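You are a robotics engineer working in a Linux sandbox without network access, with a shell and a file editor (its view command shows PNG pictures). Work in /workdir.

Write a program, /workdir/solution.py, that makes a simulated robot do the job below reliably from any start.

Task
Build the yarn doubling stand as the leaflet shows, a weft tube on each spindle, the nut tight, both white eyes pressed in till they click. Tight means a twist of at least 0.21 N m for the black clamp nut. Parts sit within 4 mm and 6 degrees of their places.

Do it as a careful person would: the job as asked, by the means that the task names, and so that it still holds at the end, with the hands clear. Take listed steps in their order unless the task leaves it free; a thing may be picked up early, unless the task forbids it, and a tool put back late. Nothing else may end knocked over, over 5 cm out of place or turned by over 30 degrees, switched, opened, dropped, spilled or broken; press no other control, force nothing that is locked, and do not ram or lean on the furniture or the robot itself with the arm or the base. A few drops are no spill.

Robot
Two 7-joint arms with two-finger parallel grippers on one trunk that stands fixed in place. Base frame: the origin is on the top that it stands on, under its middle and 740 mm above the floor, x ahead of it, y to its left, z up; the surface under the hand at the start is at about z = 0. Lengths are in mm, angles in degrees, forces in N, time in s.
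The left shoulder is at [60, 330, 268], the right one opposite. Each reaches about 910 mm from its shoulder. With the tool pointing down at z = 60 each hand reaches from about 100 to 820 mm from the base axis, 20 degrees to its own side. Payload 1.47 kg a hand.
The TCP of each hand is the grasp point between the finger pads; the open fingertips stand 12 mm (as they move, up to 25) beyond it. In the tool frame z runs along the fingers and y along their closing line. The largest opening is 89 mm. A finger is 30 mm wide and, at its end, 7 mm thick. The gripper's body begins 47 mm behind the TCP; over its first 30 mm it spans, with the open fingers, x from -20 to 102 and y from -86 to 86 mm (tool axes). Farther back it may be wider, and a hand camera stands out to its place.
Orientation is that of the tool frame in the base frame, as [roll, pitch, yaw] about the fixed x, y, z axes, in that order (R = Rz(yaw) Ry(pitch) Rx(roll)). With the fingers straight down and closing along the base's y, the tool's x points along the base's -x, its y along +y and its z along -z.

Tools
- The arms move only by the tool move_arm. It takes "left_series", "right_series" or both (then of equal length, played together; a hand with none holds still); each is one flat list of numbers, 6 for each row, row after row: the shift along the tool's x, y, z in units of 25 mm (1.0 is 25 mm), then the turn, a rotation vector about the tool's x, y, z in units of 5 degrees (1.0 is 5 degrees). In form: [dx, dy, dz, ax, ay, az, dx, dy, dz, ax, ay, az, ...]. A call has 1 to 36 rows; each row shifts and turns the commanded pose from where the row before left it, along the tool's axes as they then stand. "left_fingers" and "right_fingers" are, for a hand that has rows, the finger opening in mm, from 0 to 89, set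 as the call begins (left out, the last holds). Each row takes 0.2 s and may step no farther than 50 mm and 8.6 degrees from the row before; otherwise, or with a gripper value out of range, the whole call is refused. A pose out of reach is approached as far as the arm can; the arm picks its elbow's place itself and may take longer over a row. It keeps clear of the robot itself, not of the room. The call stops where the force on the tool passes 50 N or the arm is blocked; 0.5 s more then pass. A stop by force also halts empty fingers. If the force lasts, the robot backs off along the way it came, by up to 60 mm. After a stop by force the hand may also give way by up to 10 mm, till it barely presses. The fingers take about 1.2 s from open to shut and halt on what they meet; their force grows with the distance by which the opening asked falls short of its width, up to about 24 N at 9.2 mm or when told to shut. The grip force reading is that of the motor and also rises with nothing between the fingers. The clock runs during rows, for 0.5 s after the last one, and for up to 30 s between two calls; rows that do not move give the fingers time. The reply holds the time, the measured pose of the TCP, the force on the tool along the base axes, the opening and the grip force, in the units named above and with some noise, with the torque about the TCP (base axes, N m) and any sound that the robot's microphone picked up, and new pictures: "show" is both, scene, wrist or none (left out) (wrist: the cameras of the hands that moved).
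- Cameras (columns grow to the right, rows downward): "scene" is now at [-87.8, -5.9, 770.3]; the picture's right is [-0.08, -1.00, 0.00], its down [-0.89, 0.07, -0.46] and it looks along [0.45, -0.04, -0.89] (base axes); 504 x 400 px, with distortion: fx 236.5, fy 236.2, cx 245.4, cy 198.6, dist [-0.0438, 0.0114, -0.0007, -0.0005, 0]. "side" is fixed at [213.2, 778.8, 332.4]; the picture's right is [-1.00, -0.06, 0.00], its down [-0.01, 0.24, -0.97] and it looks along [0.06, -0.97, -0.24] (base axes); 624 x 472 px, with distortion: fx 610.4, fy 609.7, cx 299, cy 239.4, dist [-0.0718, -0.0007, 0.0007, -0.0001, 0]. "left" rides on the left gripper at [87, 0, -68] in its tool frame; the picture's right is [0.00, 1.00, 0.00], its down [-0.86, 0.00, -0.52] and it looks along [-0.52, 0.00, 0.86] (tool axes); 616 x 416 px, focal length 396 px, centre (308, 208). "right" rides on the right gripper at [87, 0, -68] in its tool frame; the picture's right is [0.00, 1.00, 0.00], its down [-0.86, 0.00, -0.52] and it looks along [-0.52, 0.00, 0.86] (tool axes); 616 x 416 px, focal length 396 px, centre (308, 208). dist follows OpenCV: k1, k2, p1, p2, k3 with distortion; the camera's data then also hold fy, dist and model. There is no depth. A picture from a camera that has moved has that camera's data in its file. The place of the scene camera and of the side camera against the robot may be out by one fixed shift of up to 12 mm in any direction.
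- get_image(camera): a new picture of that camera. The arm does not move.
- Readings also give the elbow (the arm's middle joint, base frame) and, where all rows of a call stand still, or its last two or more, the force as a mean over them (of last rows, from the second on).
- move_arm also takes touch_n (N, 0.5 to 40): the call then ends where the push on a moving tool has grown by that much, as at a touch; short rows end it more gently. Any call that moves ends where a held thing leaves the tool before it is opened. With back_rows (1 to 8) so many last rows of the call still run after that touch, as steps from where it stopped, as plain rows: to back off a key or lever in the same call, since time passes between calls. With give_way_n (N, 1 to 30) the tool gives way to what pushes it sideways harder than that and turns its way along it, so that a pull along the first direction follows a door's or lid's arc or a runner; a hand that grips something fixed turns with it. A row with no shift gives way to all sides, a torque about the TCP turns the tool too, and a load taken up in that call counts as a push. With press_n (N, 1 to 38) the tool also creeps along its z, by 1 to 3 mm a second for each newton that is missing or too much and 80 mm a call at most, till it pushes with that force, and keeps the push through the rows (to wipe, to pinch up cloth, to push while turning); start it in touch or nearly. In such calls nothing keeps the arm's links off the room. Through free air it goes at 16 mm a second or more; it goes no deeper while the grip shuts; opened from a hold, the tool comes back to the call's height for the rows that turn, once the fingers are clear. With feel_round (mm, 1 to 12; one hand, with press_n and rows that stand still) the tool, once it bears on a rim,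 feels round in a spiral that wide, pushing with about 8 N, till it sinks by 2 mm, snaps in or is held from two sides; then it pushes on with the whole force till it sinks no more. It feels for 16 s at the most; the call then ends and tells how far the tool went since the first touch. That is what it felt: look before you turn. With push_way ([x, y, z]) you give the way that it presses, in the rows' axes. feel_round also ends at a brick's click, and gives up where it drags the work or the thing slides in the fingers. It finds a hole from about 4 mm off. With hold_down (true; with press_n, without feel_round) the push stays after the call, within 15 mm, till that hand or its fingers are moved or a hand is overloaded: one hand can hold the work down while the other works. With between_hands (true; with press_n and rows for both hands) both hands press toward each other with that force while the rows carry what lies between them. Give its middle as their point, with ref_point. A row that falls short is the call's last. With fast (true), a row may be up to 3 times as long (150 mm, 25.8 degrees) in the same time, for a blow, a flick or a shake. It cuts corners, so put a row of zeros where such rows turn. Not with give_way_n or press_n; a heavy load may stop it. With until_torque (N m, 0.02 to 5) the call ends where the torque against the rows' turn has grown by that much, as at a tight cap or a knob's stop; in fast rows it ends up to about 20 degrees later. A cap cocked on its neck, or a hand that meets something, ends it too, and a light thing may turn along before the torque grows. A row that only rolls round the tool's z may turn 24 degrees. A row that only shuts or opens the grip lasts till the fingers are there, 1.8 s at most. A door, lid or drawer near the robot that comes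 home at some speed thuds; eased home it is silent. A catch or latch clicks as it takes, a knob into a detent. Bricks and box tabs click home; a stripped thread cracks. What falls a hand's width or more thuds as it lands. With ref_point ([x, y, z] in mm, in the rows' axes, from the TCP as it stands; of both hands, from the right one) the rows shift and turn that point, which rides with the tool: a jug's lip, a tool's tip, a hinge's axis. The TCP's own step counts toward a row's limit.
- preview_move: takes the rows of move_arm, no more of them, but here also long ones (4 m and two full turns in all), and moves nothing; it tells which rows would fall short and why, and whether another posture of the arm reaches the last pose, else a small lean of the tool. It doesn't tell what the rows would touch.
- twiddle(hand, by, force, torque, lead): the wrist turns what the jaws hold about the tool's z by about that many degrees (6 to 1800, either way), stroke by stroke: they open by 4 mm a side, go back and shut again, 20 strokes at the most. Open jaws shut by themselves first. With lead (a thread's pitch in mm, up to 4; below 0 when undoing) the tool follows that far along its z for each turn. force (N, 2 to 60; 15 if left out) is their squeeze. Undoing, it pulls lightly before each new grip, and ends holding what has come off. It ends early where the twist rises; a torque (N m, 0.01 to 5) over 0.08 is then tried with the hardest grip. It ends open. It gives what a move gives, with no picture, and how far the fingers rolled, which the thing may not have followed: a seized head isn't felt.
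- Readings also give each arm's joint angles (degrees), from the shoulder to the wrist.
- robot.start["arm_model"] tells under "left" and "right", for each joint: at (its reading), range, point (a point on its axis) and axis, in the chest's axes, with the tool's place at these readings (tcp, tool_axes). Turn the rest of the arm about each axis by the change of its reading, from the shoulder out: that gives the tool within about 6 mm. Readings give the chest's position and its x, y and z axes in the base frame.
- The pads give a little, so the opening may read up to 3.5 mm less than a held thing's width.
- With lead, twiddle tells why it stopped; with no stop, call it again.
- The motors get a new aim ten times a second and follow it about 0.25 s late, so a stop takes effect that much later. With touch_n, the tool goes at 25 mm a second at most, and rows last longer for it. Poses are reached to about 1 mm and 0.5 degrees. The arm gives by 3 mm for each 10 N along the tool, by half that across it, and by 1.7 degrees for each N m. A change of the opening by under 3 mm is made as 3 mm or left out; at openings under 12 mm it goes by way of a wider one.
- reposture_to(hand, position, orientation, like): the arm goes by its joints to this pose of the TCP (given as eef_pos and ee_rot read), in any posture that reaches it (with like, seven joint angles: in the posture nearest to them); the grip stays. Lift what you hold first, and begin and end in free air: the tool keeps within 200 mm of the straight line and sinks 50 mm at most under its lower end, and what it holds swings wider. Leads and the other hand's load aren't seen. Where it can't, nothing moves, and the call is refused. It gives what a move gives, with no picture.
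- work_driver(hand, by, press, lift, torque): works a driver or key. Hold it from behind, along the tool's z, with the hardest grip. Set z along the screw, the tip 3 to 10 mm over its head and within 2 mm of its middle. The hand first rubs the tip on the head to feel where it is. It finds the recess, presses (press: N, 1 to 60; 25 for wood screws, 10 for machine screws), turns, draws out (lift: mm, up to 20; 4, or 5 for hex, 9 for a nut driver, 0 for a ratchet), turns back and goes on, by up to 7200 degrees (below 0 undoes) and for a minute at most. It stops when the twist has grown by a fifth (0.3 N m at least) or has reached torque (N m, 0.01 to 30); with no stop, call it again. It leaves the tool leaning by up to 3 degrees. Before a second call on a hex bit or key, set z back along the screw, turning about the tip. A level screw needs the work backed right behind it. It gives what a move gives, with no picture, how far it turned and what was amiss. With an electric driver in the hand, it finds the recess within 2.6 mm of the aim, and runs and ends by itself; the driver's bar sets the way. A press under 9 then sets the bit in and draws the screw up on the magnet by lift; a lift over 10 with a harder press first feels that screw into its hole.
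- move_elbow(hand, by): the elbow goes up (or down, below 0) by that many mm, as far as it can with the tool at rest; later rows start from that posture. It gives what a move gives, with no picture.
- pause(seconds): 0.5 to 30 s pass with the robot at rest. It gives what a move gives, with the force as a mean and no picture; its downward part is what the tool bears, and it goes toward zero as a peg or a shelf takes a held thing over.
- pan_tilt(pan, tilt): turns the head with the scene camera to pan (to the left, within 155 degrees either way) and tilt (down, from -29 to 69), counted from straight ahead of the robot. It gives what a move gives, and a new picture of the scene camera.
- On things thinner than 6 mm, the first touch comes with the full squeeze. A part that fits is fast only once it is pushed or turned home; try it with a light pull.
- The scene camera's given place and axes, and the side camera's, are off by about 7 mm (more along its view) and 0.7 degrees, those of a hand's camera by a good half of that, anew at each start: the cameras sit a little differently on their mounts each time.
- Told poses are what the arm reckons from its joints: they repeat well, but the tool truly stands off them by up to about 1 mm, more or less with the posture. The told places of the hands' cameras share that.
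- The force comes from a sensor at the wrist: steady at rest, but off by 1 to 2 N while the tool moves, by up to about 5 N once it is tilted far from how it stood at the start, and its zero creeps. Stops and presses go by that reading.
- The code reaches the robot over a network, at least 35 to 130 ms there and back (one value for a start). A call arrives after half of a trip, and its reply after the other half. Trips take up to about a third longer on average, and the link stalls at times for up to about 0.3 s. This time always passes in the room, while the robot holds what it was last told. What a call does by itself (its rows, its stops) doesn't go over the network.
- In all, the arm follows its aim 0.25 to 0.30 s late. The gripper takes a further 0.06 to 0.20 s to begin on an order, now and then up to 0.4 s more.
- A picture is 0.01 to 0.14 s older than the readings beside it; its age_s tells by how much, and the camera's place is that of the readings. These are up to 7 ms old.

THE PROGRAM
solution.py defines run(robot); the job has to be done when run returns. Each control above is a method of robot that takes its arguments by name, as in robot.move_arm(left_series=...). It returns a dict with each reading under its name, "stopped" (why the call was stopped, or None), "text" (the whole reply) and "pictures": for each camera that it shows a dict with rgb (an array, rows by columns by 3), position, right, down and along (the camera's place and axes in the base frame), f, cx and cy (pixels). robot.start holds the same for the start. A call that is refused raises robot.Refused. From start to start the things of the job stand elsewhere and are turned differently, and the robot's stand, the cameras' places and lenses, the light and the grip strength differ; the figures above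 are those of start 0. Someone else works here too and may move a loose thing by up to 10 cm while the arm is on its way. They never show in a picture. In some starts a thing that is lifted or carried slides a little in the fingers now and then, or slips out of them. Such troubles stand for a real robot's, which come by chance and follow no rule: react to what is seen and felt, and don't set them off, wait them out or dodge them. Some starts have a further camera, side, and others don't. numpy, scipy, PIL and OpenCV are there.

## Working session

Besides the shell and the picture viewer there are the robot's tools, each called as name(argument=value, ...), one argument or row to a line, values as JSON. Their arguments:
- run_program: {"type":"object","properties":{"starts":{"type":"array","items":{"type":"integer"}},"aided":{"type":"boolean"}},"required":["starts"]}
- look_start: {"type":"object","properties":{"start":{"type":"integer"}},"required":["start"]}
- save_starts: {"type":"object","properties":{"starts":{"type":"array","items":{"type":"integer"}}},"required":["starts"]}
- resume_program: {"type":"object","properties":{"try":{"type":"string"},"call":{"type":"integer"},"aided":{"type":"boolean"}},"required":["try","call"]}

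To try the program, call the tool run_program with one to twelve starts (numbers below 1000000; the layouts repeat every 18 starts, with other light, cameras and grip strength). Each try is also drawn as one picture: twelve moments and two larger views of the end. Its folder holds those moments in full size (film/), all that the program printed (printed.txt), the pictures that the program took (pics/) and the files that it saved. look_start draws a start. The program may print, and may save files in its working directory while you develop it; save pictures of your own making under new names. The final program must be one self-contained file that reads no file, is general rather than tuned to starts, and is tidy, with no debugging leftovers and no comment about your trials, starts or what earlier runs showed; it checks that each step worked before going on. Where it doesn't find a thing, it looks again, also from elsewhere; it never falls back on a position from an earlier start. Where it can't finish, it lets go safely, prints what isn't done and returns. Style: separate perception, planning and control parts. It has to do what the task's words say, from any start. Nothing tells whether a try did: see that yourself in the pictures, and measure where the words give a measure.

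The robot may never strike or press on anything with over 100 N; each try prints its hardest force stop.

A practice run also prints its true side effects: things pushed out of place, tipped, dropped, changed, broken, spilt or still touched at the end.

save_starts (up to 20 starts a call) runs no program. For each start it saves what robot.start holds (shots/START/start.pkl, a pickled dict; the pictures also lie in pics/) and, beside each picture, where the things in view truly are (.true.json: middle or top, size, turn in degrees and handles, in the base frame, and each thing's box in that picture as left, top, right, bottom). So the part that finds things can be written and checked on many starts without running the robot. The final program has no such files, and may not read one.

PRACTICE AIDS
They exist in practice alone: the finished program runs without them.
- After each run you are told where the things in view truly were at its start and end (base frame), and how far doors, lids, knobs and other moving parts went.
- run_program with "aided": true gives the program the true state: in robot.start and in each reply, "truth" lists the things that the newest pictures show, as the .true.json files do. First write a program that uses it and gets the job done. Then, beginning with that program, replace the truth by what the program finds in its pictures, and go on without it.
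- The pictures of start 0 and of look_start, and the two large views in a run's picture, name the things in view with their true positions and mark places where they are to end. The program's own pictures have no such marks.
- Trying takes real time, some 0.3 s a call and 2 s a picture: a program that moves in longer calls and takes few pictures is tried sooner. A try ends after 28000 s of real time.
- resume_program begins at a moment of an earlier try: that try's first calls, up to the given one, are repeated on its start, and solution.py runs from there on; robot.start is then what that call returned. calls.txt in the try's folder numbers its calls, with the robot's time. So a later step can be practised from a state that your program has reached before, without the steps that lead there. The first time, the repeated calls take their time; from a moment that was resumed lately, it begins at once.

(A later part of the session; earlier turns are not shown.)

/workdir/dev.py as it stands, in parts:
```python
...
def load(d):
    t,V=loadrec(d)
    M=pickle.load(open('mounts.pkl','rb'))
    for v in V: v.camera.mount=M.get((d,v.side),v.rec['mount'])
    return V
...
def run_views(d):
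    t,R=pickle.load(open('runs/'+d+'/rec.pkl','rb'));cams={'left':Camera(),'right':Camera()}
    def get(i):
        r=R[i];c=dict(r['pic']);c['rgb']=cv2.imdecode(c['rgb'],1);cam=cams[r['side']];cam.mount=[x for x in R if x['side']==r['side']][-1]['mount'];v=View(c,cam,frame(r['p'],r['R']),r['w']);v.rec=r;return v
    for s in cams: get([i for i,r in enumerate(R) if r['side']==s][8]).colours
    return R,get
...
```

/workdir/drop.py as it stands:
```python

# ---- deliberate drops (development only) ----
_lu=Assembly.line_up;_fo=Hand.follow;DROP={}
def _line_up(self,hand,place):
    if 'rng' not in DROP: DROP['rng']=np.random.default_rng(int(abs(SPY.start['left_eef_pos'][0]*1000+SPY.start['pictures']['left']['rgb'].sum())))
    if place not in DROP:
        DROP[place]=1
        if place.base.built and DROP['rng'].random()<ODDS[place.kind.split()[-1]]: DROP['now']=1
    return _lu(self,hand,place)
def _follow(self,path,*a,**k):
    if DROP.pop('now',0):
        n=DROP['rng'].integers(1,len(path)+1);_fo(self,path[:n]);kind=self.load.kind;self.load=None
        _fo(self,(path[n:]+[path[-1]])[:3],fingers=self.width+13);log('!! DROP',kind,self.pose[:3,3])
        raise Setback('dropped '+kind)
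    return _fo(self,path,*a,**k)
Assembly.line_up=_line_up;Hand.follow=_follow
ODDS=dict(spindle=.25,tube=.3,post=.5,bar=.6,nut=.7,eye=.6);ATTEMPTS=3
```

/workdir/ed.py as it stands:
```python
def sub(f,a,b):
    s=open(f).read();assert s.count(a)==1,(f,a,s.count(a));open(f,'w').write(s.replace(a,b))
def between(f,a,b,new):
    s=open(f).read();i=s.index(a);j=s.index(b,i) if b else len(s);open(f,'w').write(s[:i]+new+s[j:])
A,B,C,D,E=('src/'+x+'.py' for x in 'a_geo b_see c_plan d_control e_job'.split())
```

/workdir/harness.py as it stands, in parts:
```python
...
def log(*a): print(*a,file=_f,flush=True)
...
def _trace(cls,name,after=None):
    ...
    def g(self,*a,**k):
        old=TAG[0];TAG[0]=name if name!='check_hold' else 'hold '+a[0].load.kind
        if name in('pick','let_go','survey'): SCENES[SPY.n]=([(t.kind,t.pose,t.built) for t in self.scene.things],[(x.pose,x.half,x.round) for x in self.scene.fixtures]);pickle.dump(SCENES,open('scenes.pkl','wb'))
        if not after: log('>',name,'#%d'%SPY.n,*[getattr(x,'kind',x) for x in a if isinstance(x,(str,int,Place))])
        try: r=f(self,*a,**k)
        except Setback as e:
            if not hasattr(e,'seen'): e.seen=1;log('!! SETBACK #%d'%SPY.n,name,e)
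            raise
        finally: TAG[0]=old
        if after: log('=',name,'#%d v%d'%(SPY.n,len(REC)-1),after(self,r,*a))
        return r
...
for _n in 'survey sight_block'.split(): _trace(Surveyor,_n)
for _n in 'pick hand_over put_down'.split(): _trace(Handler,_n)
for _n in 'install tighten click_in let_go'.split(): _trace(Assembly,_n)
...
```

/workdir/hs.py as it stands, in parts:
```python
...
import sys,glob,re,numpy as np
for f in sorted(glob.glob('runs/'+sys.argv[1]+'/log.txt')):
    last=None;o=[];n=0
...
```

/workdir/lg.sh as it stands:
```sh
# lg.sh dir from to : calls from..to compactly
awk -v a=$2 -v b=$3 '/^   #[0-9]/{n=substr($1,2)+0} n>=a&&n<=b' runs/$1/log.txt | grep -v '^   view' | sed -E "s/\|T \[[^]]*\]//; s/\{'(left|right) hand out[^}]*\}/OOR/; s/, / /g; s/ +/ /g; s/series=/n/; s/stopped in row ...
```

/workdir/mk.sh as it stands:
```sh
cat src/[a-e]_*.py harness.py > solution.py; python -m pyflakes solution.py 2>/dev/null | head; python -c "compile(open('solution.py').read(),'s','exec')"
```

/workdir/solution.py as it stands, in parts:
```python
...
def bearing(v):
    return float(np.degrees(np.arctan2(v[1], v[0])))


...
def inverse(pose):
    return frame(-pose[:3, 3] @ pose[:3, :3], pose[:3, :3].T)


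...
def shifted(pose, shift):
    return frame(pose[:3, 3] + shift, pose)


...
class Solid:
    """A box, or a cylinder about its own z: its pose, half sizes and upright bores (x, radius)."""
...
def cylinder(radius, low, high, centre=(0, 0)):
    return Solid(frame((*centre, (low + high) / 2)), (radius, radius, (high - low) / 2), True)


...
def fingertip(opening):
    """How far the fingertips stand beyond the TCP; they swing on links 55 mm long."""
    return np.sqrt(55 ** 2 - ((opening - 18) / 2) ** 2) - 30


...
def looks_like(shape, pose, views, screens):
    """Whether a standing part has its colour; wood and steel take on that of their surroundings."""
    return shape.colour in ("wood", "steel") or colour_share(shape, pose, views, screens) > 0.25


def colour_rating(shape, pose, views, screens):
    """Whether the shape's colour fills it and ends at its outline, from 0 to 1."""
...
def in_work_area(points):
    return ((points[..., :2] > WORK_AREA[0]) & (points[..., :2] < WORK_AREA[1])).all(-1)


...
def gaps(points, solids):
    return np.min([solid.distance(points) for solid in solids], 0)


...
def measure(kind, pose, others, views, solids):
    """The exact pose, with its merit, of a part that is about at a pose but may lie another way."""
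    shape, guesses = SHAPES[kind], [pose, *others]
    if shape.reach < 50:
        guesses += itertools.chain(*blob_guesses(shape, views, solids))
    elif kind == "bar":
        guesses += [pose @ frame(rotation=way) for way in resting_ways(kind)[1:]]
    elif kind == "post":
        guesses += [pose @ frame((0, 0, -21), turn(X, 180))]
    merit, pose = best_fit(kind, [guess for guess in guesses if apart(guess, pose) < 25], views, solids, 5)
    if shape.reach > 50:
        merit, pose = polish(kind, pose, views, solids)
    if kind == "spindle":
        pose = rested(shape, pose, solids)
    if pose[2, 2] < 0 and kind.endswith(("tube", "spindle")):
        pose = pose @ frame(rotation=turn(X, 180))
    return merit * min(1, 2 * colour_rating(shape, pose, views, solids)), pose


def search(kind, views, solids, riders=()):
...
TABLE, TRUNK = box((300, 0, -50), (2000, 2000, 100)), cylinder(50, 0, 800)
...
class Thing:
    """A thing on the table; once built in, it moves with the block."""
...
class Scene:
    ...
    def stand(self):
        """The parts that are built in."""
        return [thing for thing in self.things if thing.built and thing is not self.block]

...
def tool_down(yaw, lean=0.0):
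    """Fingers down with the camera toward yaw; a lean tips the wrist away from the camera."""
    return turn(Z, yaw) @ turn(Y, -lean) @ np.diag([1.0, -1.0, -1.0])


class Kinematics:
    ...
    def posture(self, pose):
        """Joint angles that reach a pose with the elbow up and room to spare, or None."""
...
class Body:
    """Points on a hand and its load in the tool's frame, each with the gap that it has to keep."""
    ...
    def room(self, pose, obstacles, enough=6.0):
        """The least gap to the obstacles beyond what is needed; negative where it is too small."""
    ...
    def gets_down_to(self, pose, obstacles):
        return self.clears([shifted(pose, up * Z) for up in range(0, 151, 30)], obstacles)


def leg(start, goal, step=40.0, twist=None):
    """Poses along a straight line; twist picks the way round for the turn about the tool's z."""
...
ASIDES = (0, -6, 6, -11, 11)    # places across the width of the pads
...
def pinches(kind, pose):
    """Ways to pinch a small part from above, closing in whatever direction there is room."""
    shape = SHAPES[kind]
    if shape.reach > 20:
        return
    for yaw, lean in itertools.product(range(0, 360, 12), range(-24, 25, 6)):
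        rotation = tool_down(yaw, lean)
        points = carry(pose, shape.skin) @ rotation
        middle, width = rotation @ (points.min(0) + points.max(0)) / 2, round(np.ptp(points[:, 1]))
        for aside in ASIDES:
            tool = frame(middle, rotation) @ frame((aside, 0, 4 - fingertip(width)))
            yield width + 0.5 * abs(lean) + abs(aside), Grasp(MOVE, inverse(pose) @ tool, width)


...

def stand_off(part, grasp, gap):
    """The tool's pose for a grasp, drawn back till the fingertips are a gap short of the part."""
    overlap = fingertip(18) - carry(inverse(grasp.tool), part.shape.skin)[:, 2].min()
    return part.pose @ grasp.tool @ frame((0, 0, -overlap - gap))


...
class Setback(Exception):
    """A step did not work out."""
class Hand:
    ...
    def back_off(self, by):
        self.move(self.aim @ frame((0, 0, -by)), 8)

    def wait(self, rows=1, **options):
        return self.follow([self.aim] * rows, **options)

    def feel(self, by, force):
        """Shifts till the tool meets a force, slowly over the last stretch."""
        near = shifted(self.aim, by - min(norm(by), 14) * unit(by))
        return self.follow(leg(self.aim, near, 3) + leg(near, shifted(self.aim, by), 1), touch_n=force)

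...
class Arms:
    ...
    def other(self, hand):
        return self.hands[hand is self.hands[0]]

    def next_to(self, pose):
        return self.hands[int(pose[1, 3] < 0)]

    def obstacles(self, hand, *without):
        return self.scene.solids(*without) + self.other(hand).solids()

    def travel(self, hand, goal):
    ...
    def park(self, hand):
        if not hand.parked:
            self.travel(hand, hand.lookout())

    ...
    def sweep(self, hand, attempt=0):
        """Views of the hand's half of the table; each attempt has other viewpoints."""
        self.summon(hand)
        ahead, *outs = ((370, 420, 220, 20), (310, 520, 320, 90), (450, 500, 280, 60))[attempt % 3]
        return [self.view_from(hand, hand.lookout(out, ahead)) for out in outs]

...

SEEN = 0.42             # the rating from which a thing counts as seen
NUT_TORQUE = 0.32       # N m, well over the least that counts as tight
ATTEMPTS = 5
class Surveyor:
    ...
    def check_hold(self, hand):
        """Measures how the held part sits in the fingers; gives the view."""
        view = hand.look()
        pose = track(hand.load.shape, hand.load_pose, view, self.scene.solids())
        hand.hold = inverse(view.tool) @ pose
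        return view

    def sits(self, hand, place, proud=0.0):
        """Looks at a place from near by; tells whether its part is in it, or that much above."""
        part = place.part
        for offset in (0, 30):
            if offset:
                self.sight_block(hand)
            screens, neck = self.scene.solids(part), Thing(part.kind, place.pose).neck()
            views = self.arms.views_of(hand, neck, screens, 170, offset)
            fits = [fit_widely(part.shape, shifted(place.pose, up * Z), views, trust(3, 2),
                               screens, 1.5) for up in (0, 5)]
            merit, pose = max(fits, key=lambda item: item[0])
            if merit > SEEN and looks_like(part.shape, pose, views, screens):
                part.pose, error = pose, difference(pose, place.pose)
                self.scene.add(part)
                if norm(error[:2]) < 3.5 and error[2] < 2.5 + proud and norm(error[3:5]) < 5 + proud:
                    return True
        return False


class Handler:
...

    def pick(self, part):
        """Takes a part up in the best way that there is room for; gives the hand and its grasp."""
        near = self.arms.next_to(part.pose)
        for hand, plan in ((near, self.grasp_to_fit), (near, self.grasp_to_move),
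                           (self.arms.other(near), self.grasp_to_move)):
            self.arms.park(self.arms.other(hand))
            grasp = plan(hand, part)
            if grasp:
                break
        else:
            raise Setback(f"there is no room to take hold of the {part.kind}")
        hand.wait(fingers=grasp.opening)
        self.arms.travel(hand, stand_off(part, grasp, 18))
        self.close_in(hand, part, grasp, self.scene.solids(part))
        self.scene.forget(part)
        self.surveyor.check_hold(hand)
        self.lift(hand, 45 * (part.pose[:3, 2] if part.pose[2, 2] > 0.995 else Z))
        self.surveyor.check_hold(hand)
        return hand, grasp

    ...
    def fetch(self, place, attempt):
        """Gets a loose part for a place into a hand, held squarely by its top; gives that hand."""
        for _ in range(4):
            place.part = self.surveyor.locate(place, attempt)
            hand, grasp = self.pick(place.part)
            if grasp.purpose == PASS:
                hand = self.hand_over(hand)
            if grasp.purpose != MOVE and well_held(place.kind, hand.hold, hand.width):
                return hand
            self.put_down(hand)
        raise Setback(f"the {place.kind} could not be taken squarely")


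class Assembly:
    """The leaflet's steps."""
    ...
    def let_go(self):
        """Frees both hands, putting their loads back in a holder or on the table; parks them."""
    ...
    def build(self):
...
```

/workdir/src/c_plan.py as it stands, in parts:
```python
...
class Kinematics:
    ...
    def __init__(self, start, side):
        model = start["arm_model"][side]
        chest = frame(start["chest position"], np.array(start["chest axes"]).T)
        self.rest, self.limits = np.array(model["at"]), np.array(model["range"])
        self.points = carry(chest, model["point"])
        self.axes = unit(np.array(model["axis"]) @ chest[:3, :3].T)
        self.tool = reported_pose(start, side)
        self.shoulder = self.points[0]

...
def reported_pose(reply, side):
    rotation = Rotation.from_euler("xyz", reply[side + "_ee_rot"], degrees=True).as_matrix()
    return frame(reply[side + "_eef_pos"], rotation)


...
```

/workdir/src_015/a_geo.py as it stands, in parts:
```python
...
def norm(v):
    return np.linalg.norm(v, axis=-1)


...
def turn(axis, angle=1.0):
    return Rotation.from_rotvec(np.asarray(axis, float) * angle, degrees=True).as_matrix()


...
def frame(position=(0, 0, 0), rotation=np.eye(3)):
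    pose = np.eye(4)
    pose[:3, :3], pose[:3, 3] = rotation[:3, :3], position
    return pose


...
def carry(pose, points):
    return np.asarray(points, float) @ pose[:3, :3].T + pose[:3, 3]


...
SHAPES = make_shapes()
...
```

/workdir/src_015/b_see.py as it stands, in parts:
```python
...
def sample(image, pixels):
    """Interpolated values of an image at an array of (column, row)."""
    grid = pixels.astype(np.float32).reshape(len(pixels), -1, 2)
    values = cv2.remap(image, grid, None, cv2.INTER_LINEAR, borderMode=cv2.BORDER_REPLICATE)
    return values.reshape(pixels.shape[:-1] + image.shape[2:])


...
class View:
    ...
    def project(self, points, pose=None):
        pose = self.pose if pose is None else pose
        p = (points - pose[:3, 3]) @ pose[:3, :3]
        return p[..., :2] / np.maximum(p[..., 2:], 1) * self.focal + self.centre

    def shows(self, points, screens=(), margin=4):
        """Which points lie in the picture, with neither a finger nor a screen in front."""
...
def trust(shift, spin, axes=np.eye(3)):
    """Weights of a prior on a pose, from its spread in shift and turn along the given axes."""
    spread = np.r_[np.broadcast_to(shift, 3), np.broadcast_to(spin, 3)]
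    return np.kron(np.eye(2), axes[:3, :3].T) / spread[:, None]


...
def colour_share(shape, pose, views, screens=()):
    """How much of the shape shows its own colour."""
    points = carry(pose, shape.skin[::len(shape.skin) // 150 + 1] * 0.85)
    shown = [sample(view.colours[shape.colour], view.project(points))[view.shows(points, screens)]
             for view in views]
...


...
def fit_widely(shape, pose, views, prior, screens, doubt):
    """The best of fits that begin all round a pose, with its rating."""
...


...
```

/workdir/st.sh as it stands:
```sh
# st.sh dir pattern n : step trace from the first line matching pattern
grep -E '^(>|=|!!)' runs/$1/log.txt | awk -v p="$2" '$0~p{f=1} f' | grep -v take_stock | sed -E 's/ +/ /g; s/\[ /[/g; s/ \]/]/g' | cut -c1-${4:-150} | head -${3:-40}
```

View /workdir/pics/a.png

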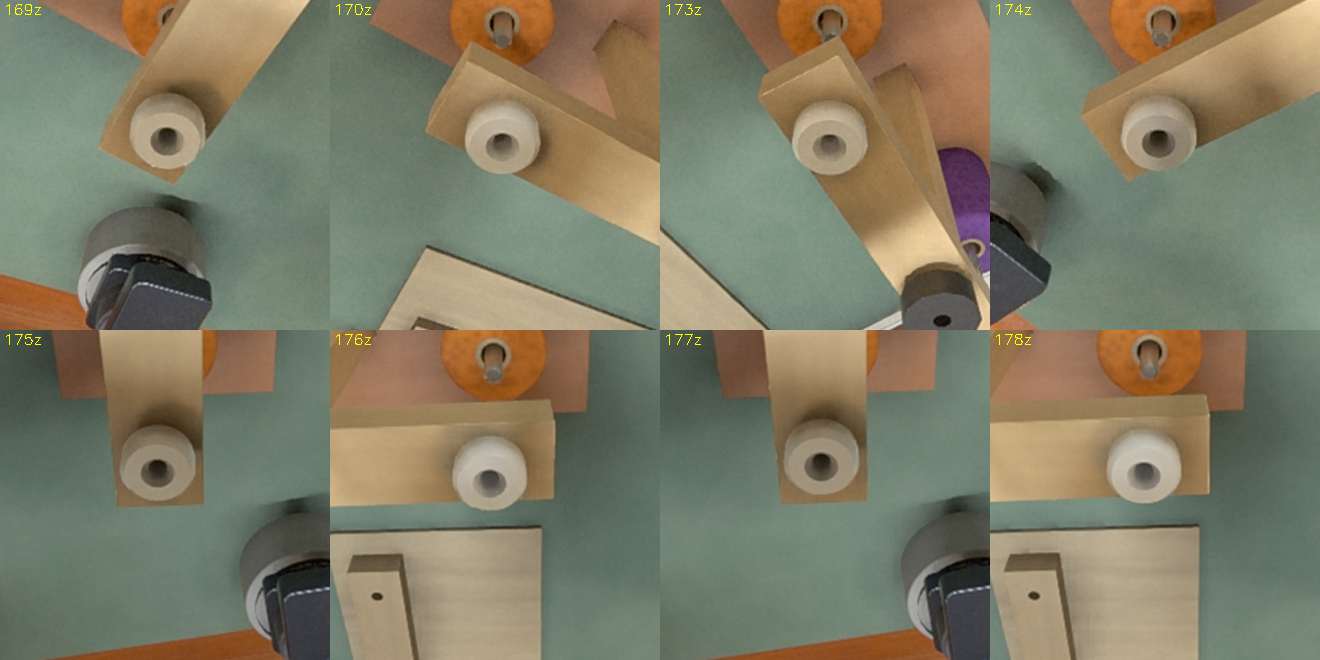

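```bash
cd /workdir; cat > t11.py <<'E'
exec(open('dev.py').read())
import re
def tint(v,px):
    l=np.log(cv2.GaussianBlur(v.rgb.astype(np.float32),(0,0),1)+10);t=np.dstack([l[...,0]-l[...,1],l[...,2]-l[...,1],l.mean(-1)]);v.colours
    return np.median(sample(t,px),0)-v.camera.table
kind=sys.argv[1]
for d in sorted(glob.glob('runs/01[3-9]*')):
    L=open(d+'/log.txt').read();M=re.findall(r'= (sits|inspect) #\d+ v(\d+) (\w+) r\S+ (?:\[[^]]*\] )?'+kind+r' \[([^]]*)\] tilt (\S+) err \[([^]]*)\]',L)
    if not M: continue
    R,get=run_views(d[5:]);o=[]
    for w,i,ok,p,tl,e in M:
        p=np.array(p.split(),float)
        if float(tl)>8 or norm(np.array(e.split(),float))>5: continue
        V=[get(int(i)-1),get(int(i))]
        if not V[1].shows(p[None]).all() or norm(V[1].project(p)-V[1].centre)>60: continue
        m,P=fit_widely(SHAPES[kind],frame(p),V,trust(3,2),(),1.5)
        ring=carry(P,np.array([turn(Z,a)@X*7.5+(10 if kind=='eye' else 7.5)*Z for a in range(0,360,20)]))
        t=max((tint(v,v.project(ring)) for v in V),key=lambda t:t[0]-t[1])
        o.append(f"{w[0]}{m:.2f}/{colour_share(SHAPES[kind],P,V):.2f}({t[0]:.2f},{t[1]:.2f},{t[2]:.1f})".replace('0.','.'))
    print(d[5:8],d[-2:],*o,flush=True)
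E
python t11.py eye; python t11.py nut
```

```text
013 36 i.77/.81(.19,.11,.6) s.71/.69(.22,.07,.3) s.74/.66(.24,.06,.4) i.68/.84(.20,.12,.7) i.82/.75(.25,.05,.4) s.80/.85(.21,.11,.7) s.78/.86(.20,.11,.7)
013 53 i.85/.73(.23,.06,.6) s.79/.50(.25,.01,.4) s.82/.49(.25,.01,.4) s.84/.89(.19,.12,.8) s.81/.88(.19,.12,1.1)
013 55 i.85/.72(.22,.09,.6) s.71/.58(.24,.03,.4) s.70/.59(.24,.04,.4) i.71/.67(.21,.10,.6) s.66/.54(.23,.04,.4) s.64/.41(.29,-.02,.1)
013 57 i.70/.88(.18,.13,.8) s.85/.63(.25,.04,.2) s.83/.62(.25,.04,.4) i.71/.81(.18,.12,.9) i.82/.76(.20,.10,.8) s.83/.43(.29,-.02,.0) s.83/.44(.29,-.01,.0)
013 59 i.59/.80(.19,.15,.4) s.83/.66(.22,.09,.7) s.82/.66(.22,.09,.6) i.68/.78(.19,.18,.6) s.84/.56(.23,.06,.5) s.83/.57(.23,.06,.5)
013 60 i.74/.78(.22,.10,.7) s.73/.75(.23,.12,.7) s.73/.77(.21,.10,.9) i.71/.76(.22,.10,.7) i.83/.89(.23,.08,.7) s.71/.95(.21,.12,1.0) s.68/.94(.22,.13,1.0)
015 61 i.90/.71(.22,.09,.8) s.76/.46(.25,.03,.2) s.80/.45(.25,.04,.2) i.85/.80(.23,.08,.8) i.86/.79(.20,.10,.6) i.90/.58(.22,.09,.3) s.81/.60(.22,.08,.3) s.80/.59(.22,.08,.3)
015 68 i.64/.81(.17,.11,.7)
015 69 i.87/.54(.27,.02,.3)
016 68 i.77/.80(.18,.11,.7) i.78/.77(.12,.14,.8) s.84/.70(.25,.00,.6) s.82/.68(.25,-.00,.7) s.85/.71(.23,.07,.5) s.84/.70(.23,.07,.6)
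016 69 i.88/.55(.27,.02,.3) s.83/.06(.31,-.09,.2) s.81/.32(.31,-.07,.2) s.79/.36(.31,-.07,.2) s.76/.35(.31,-.07,.3) s.71/.36(.31,-.07,.3)
013 36 i.84/.96(.23,.12,-.5) i.59/.97(.25,.09,-1.1) s.77/.97(.22,.14,-.5)
013 53 i.85/.94(.23,.12,-.4) s.81/.93(.25,.06,-.9)
013 55 i.80/.92(.26,.10,-.6) i.74/.97(.24,.12,-.4) s.77/.92(.25,.07,-1.1)
013 57 i.87/.96(.22,.14,-.4) s.89/.90(.27,.06,-1.0)
013 59 i.80/.94(.22,.13,-.9) i.87/.97(.23,.12,-.7) s.83/.94(.26,.08,-1.0)
013 60 i.85/.95(.21,.13,-.8) i.82/.97(.22,.12,-.4) s.79/.94(.23,.14,-.4)
015 61 i.90/.94(.24,.08,-.3) i.77/.97(.22,.15,-.9) s.85/.93(.22,.12,-1.1)
015 68 i.73/.97(.23,.09,-.4) i.75/.97(.24,.09,-.2) s.83/.89(.24,.06,-.7)
015 69 i.87/.95(.26,.10,-.9) s.75/.77(.31,-.00,-1.1)
016 68 i.71/.97(.23,.09,-.4) i.76/.97(.24,.09,-.2) s.86/.89(.25,.07,-.7)
016 69 i.88/.95(.26,.10,-.9) s.75/.78(.30,.01,-1.1)
```

```bash
cd /workdir; python - <<'E'
exec(open('ed.py').read())
sub(B,'''    if pose[2, 2] < 0 and kind.endswith(("tube", "spindle")):
        pose = pose @ frame(rotation=turn(X, 180))
    return merit * min(1, 2 * colour_rating(shape, pose, views, solids)), pose''','''    if pose[2, 2] < 0 and kind.endswith(("tube", "spindle")):
        pose = pose @ frame(rotation=turn(X, 180))
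    if kind not in ("post", "bar"):     # a round part's frame is spun so that its y is level
        pose = pose @ frame(rotation=turn(Z, bearing(pose[2, :2])))
    return merit * np.clip(2 * colour_rating(shape, pose, views, solids), 0.65, 1), pose''')
sub(E,'''SEEN = 0.42             # the rating from which a thing counts as seen
''','''SEEN, SURE = 0.42, 0.6  # the ratings from which a thing counts as seen, with and without its colour
''')
sub(E,'''            if merit > SEEN and looks_like(part.shape, pose, views, screens):''','''            if merit > (SEEN if looks_like(part.shape, pose, views, screens) else SURE):''')
sub(C,'range(-24, 25, 6))','range(-48, 49, 6))')
sub(C,'''def stand_off(''','''def open_shifts(kind, pose, obstacles):
    """The shifts by which a lying part can slide, those that give it the most room first."""
    shape, rated = SHAPES[kind], []
    skin, around = carry(pose, shape.skin[::7]) + 2 * Z, pose[:3, 3] + cylinder(35, 0, 1).skin(5)
    lengthwise = bearing(pose[:3, :3] @ shape.lengthwise)
    for angle in range(0, 360, 180 if kind == "spindle" else 30):
        for distance in range(10, 161, 10):
            shift = turn(Z, lengthwise + angle) @ X * distance
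            if gaps(skin + shift, obstacles).min() < -1.5 or not in_work_area(skin + shift).all():
                break
            rated.append(((gaps(around + shift, obstacles) < 0).mean() + abs(distance - 40) / 2000, shift))
    return [shift for _, shift in sorted(rated, key=lambda way: way[0])[:10]]


def plan_drag(kinematics, kind, pose, obstacles):
    """How to draw a lying part out of a tight spot: the pose at which the shut fingers bear on its
    top, and the shift from there; or None."""
    shape, body, middle = SHAPES[kind], Body(0), pose[:3, 3]
    skin = carry(pose, shape.skin) - middle
    top = middle + skin[norm(skin[:, :2]) < 20, 2].max() * Z
    lengthwise = bearing(pose[:3, :3] @ shape.lengthwise)
    for shift, aside, yaw in itertools.product(open_shifts(kind, pose, obstacles), ASIDES, range(0, 360, 90)):
        tool = frame(top, tool_down(lengthwise + yaw)) @ frame((aside, 0, -fingertip(0)))
        if all(body.gets_down_to(p, obstacles) and kinematics.posture(p) is not None
               for p in [tool] + leg(tool, shifted(tool, shift), 15)):
            return tool, shift
    return None


def stand_off(''')
between(E,'    def pick(self, part):','        hand.wait(fingers=grasp.opening)','''    def choose_grasp(self, part):
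        """The hand that is to take a part, and its grasp; that is None where there is no room."""
        near = self.arms.next_to(part.pose)
        for hand, plan in ((near, self.grasp_to_fit), (near, self.grasp_to_move),
                           (self.arms.other(near), self.grasp_to_move)):
            self.arms.park(self.arms.other(hand))
            grasp = plan(hand, part)
            if grasp:
                return hand, grasp
        return near, None

    def drag(self, hand, part):
        """Bears lightly on a lying part with shut fingers and draws it into the open."""
        plan = plan_drag(hand.kinematics, part.kind, part.pose, self.arms.obstacles(hand, part))
        if plan is None:
            raise Setback(f"there is no room to take hold of the {part.kind}")
        tool, shift = plan
        hand.wait(fingers=0)
        self.arms.travel(hand, shifted(tool, 15 * Z))
        hand.feel(-20 * Z, 3)
        hand.shift(shift, 3, press_n=4)
        hand.back_off(50)
        part.pose = shifted(part.pose, shift)

    def pick(self, hand, part, grasp):
''')
sub(E,'''        self.surveyor.check_hold(hand)
        return hand, grasp
''','''        self.surveyor.check_hold(hand)
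''')
sub(E,'''            hand, grasp = self.pick(place.part)
''','''            hand, grasp = self.choose_grasp(place.part)
            if grasp is None:
                self.drag(hand, place.part)
                continue
            self.pick(hand, place.part, grasp)
''')
s=open('harness.py').read()
s=s.replace("'pick hand_over put_down'","'choose_grasp drag hand_over put_down'").replace("in('pick','let_go'","in('choose_grasp','put_down','let_go'")
open('harness.py','w').write(s)
E
cat > rs.py <<'E'
# rs.py DIR CALL NSTEPS_DONE : appends a resume stub to solution.py (hands must be empty at that call)
import pickle,sys,numpy as np
d,n,k=sys.argv[1],int(sys.argv[2]),int(sys.argv[3]);last=int(sys.argv[4]) if len(sys.argv)>4 else 9
S=pickle.load(open(f'runs/{d}/scenes.pkl','rb'));S=S[max(x for x in S if x<=n)];R=pickle.load(open(f'runs/{d}/rec.pkl','rb'))[1]
M={r['side']:r['mount'].tolist() for r in R}
open('solution.py','a').write(f'''
def _run(robot):
    a=Assembly(robot);sc=a.scene
    sc.things=[Thing(k,np.array(P),b) for k,P,b in {[(k,P.tolist(),b) for k,P,b in S[0]]}]
    sc.block=[t for t in sc.things if t.kind=='block'][0];sc.fixtures=[TABLE]+[Solid(np.array(p),h,r) for p,h,r in {[(p.tolist(),h.tolist(),r) for p,h,r in S[1][1:]]}]
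    for h in a.arms.hands: h.camera.mount=np.array({M}[h.side])
    for t in sc.stand(): a.fitted[t.kind,int(round(carry(inverse(sc.block.pose),t.pose[:3,3])[0]/80))]=t
    a.STEPS=a.STEPS[{k}:{last}]
    def prep(): a.let_go();a.surveyor.overview=[v for h in a.arms.hands for v in a.arms.sweep(h)]
    a.surveyor.prepare=prep;a.build()
''')
E
sh mk.sh; grep -n -m2 'no room' runs/016_start71/log.txt
```

```text
642:!! SETBACK #396 pick there is no room to take hold of the bar
675:!! SETBACK #413 pick there is no room to take hold of the bar
```

```bash
cd /workdir; python rs.py 016_start71 396 5 6; sed -n 394,398p runs/016_start71/calls.txt | cut -c1-120; sh lg.sh 016_start71 395 396 | cut -c1-100
```

```text
394 945.0 s move_arm
395 946.1 s move_arm
396 951.2 s move_arm
397 955.1 s move_arm
398 956.2 s move_arm
 #395 946.1 r n2 [383.6 -84.2 119.8] F [-0.2 1.1 -0.1] w 88.5 [-180.0 -0.2 8.6] [ 23 -3 14 140 1 43 
= inspect #395 v124 True r0.83 bar [362.3 -87.9 8.1] tilt 178.9 err [0.3 0.1 0.1] tilt 180
> pick #395
 #396 951.2 r n14 [368.2 -419.9 329.6] F [-0.3 1.2 0.1] w 88.5 [180.0 -20.0 0.1] [ 4 -50 -17 145 -11
!! SETBACK #396 pick there is no room to take hold of the bar
> let_go #396
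> install #396 bar 2
```

resume_program(
  try="016_start71",
  call=396,
  aided=true,
)

```text
start 71: the program ran to its end; ended at 961 s after 6 calls; force stops 0; side effects: none; picture: runs/017_start71/film.png
truly, at the start (base frame, mm): dark oak block middle [301.0, -30.0, 17.0], turned 46.0 degrees; steel spindle middle [352.0, 333.0, 68.0], turned -69.0 degrees; orange weft tube middle [431.0, 288.0, 41.0], turned 0.0 degrees; steel spindle middle [381.0, 259.0, 68.0], turned -69.0 degrees; purple weft tube middle [256.0, 279.0, 44.0], turned -87.0 degrees; square post middle [435.0, -320.0, 109.0], turned -90.0 degrees; guide bar middle [360.0, -225.0, 14.0], turned 0.0 degrees; black clamp nut middle [446.0, -268.0, 14.0], turned -99.0 degrees; white thread eye middle [349.0, -277.0, 16.0], turned -59.0 degrees; white thread eye middle [203.0, -308.0, 10.0], turned -58.0 degrees; doubling stand leaflet middle [610.0, 0.0, 133.0], turned -90.0 degrees; weft board middle [324.0, 280.0, 14.0], turned -69.0 degrees; fittings board middle [360.0, -280.0, 13.0], turned -90.0 degrees
truly, at the end (base frame, mm): dark oak block middle [301.0, -30.0, 17.0], turned 46.0 degrees; steel spindle middle [357.0, 27.0, 72.0], turned -89.0 degrees; orange weft tube middle [356.0, 27.0, 72.0], turned -86.0 degrees; steel spindle middle [246.0, -88.0, 72.0], turned -89.0 degrees; purple weft tube middle [247.0, -90.0, 72.0], turned -85.0 degrees; square post middle [301.0, -31.0, 113.0], turned -44.0 degrees; guide bar middle [362.0, -88.0, 8.0], turned 45.0 degrees; black clamp nut middle [446.0, -268.0, 14.0], turned -99.0 degrees; white thread eye middle [349.0, -277.0, 16.0], turned -59.0 degrees; white thread eye middle [203.0, -308.0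, 10.0], turned -58.0 degrees; fittings board middle [360.0, -280.0, 13.0], turned -90.0 degrees; blue towel middle [290.0, 566.0, 26.0], its own corners [[234.0, 480.0, 9.0], [267.0, 535.0, 1.0], [325.0, 650.0, 1.0], [230.0, 530.0, 14.0]], 16% lying open; weft board middle [324.0, 280.0, 14.0], turned -69.0 degrees
Stopped, as the left hand found no clear way. Not done: bar.
```

```bash
cd /workdir; cat runs/017_start71/log.txt | cut -c1-170 | head; python - <<'E'
exec(open('dev.py').read())
s=pickle.load(open('shots/3/start.pkl','rb'));m=s['arm_model']['left'];ch=frame(s["chest position"], np.array(s["chest axes"]).T)
print(ch@frame(m['tcp'],np.array(m['tool_axes']).T),reported_pose(s,'left'))
E
python - <<'E'
s=open('/workdir/rs.py').read()
s=s.replace("    for t in sc.stand()","    for h in a.arms.hands: m=robot.start['arm_model'][h.side];h.kinematics.tool=frame(robot.start['chest position'],np.array(robot.start['chest axes']).T)@frame(m['tcp'],np.array(m['tool_axes']).T)\n    for t in sc.stand()")
open('/workdir/rs.py','w').write(s)
E
sh mk.sh;python rs.py 016_start71 396 5 6
```

```text
> let_go #0
   #1 952.1 l  series=1 [369.9, 419.7, 330.6] F [0.5, 0.5, -1.1] w 88.9   |T [-0.08, -0.02, -0.03] [-179.9, -20.2, 0.1] [ 10 -51 -20 144 -15  65  -2]
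   #2 953.2 l  series=2 [369.9, 419.8, 330.5] F [0.5, 0.5, -0.9] w 88.9   |T [-0.07, 0.0, -0.03] [-179.9, -20.2, 0.1] [ 10 -51 -20 144 -15  65  -2]
   view 0 left 
   #3 955.5 l  series=7 [368.9, 219.4, 330.4] F [0.4, 0.9, -1.2] w 88.9   |T [-0.13, -0.02, -0.06] [-179.9, -20.2, 0.1] [ 18 -46   5 144  -4  63  24]
   #4 956.6 l  series=2 [368.9, 219.9, 330.4] F [0.6, 0.8, -1.1] w 88.9   |T [-0.12, 0.01, -0.04] [-179.9, -20.2, 0.1] [ 18 -46   5 144  -4  63  23]
   view 1 left 
> let_go #4
   #5 958.6 l  series=6 [354.0, 219.4, 372.8] F [0.4, 0.6, -0.9] w 88.9   |T [-0.09, 0.0, -0.04] [180.0, -19.8, 0.1] [ 18 -47   5 137  -4  71  23]
   #6 960.7 l  series=7 [370.0, 420.3, 330.3] F [0.4, 0.6, -1.4] w 88.9   |T [-0.08, -0.04, -0.03] [179.9, -19.7, 0.1] [ 11 -51 -22 144 -16  66  -2]
[[ -1.    -0.    -0.   373.45]
 [ -0.     1.     0.   117.85]
 [  0.     0.    -1.   330.7 ]
 [  0.     0.     0.     1.  ]] [[ -1.   -0.   -0.  373.5]
 [ -0.    1.    0.  117.7]
 [  0.    0.   -1.  330.6]
 [  0.    0.    0.    1. ]]
```

resume_program(
  try="016_start71",
  call=396,
  aided=true,
)

```text
start 71: the program ran to its end; ended at 1124 s after 80 calls; force stops 0; side effects: none; picture: runs/018_start71/film.png
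truly, at the start (base frame, mm): dark oak block middle [301.0, -30.0, 17.0], turned 46.0 degrees; steel spindle middle [352.0, 333.0, 68.0], turned -69.0 degrees; orange weft tube middle [431.0, 288.0, 41.0], turned 0.0 degrees; steel spindle middle [381.0, 259.0, 68.0], turned -69.0 degrees; purple weft tube middle [256.0, 279.0, 44.0], turned -87.0 degrees; square post middle [435.0, -320.0, 109.0], turned -90.0 degrees; guide bar middle [360.0, -225.0, 14.0], turned 0.0 degrees; black clamp nut middle [446.0, -268.0, 14.0], turned -99.0 degrees; white thread eye middle [349.0, -277.0, 16.0], turned -59.0 degrees; white thread eye middle [203.0, -308.0, 10.0], turned -58.0 degrees; doubling stand leaflet middle [610.0, 0.0, 133.0], turned -90.0 degrees; weft board middle [324.0, 280.0, 14.0], turned -69.0 degrees; fittings board middle [360.0, -280.0, 13.0], turned -90.0 degrees
truly, at the end (base frame, mm): dark oak block middle [301.0, -30.0, 17.0], turned 46.0 degrees; steel spindle middle [357.0, 27.0, 72.0], turned -89.0 degrees; orange weft tube middle [356.0, 27.0, 72.0], turned -86.0 degrees; steel spindle middle [246.0, -88.0, 72.0], turned -89.0 degrees; purple weft tube middle [247.0, -90.0, 72.0], turned -85.0 degrees; square post middle [301.0, -31.0, 113.0], turned -44.0 degrees; guide bar middle [301.0, -31.0, 195.0], turned -133.0 degrees; black clamp nut middle [446.0, -268.0, 14.0], turned -99.0 degrees; white thread eye middle [349.0, -277.0, 16.0], turned -59.0 degrees; white thread eye middle [203.0, -308.0, 10.0], turned -58.0 degrees; fittings board middle [360.0, -280.0, 13.0], turned -90.0 degrees; blue towel middle [290.0, 566.0, 26.0], its own corners [[234.0, 480.0, 9.0], [267.0, 535.0, 1.0], [325.0, 650.0, 1.0], [230.0, 530.0, 14.0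]], 16% lying open; weft board middle [324.0, 280.0, 14.0], turned -69.0 degrees
The stand is built.
```

```bash
cd /workdir; sh st.sh 018_start71 install 30 | grep -v check_hold; grep -A7 '> drag' runs/018_start71/log.txt | cut -c1-110
```

```text
> install #13 bar 0
= inspect #17 v7 True r0.93 bar [362.4 -87.8 7.9] tilt 179.7 err [0.4 0.2 -0.1] tilt 180
> choose_grasp #17
> drag #18
= inspect #28 v9 True r0.92 bar [389.2 -112.6 8.1] tilt 179.7 
> choose_grasp #28
= close_in #36 v10 r0.87 P lean 180 open 14 bar [388.9 -112.7 8.] tilt 179.7 err [-0.1 -0.7 0.] tilt 180
> hand_over #39
= close_in #52 v14 r0.82 F lean 0 open 14 bar [390.9 -1.4 375.7] tilt 89.6 err [-0.1 0.6 0.7] tilt 90
= line_up #60 v16 r0.78 post [301.6 -31.3 112.7] tilt 0.1 err [0.6 -0.3 -0.3] tilt 0
= enter #68 v17 True [0.1 0.3 6.2] F[-0.1 0.5 0.]
= push_home #70 v18 True [0.3 -0.3 1.] F[-0.2 0.3 0.4]
= sits #78 v20 True r0.89 [-0.3 -0.2 -0.4 -0.2 -0.4 -0.] bar [301.2 -31.4 194.8] tilt 0.4 err [0.2 -0.4 -0.2] tilt 0
> let_go #78
> drag #18
   #19 986.9 r  fingers=0.0 series=1 [368.2, -420.4, 329.8] F [-0.3, 1.1, -0.1] w 0.0   |T [-0.12, -0.05, -0.0
   #20 990.7 r  series=15 [361.2, -87.8, 54.6] F [-0.5, 1.0, 0.0] w 0.0   |T [-0.11, -0.08, 0.02] [-179.8, 0.0
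   #21 994.1 r  touch_n=3 series=17 [361.9, -87.9, 40.4] F [-0.4, 1.1, 0.3] w 0.0 stopped in row 14 (right han
   #22 997.6 r  press_n=4 series=14 [390.8, -116.1, 40.4] F [-1.6, 2.3, 3.3] w 0.0   |T [-0.13, -0.01, 0.02] [
   #23 999.7 r  series=7 [390.4, -116.7, 88.6] F [-0.6, 1.1, -0.1] w 0.0   |T [-0.12, -0.08, 0.03] [-179.8, -0
   #24 1001.8 r  fingers=89.0 series=1 [390.6, -116.4, 88.8] F [-0.3, 1.1, -0.1] w 88.9   |T [-0.13, -0.05, 0.
   #25 1004.1 r  series=8 [392.9, -116.4, 83.9] F [-0.5, 1.3, -0.1] w 88.9   |T [-0.15, -0.08, 0.03] [-179.8, 
```

```bash
cd /workdir; sh mk.sh; sed -i 's/ODDS=dict(spindle=.25,tube=.3,post=.5,bar=.6,nut=.7,eye=.6)/ODDS=dict(spindle=.4,tube=.35,post=.5,bar=.6,nut=.7,eye=.6)/' drop.py; cat drop.py >> solution.py
```

```text
(no output)
```

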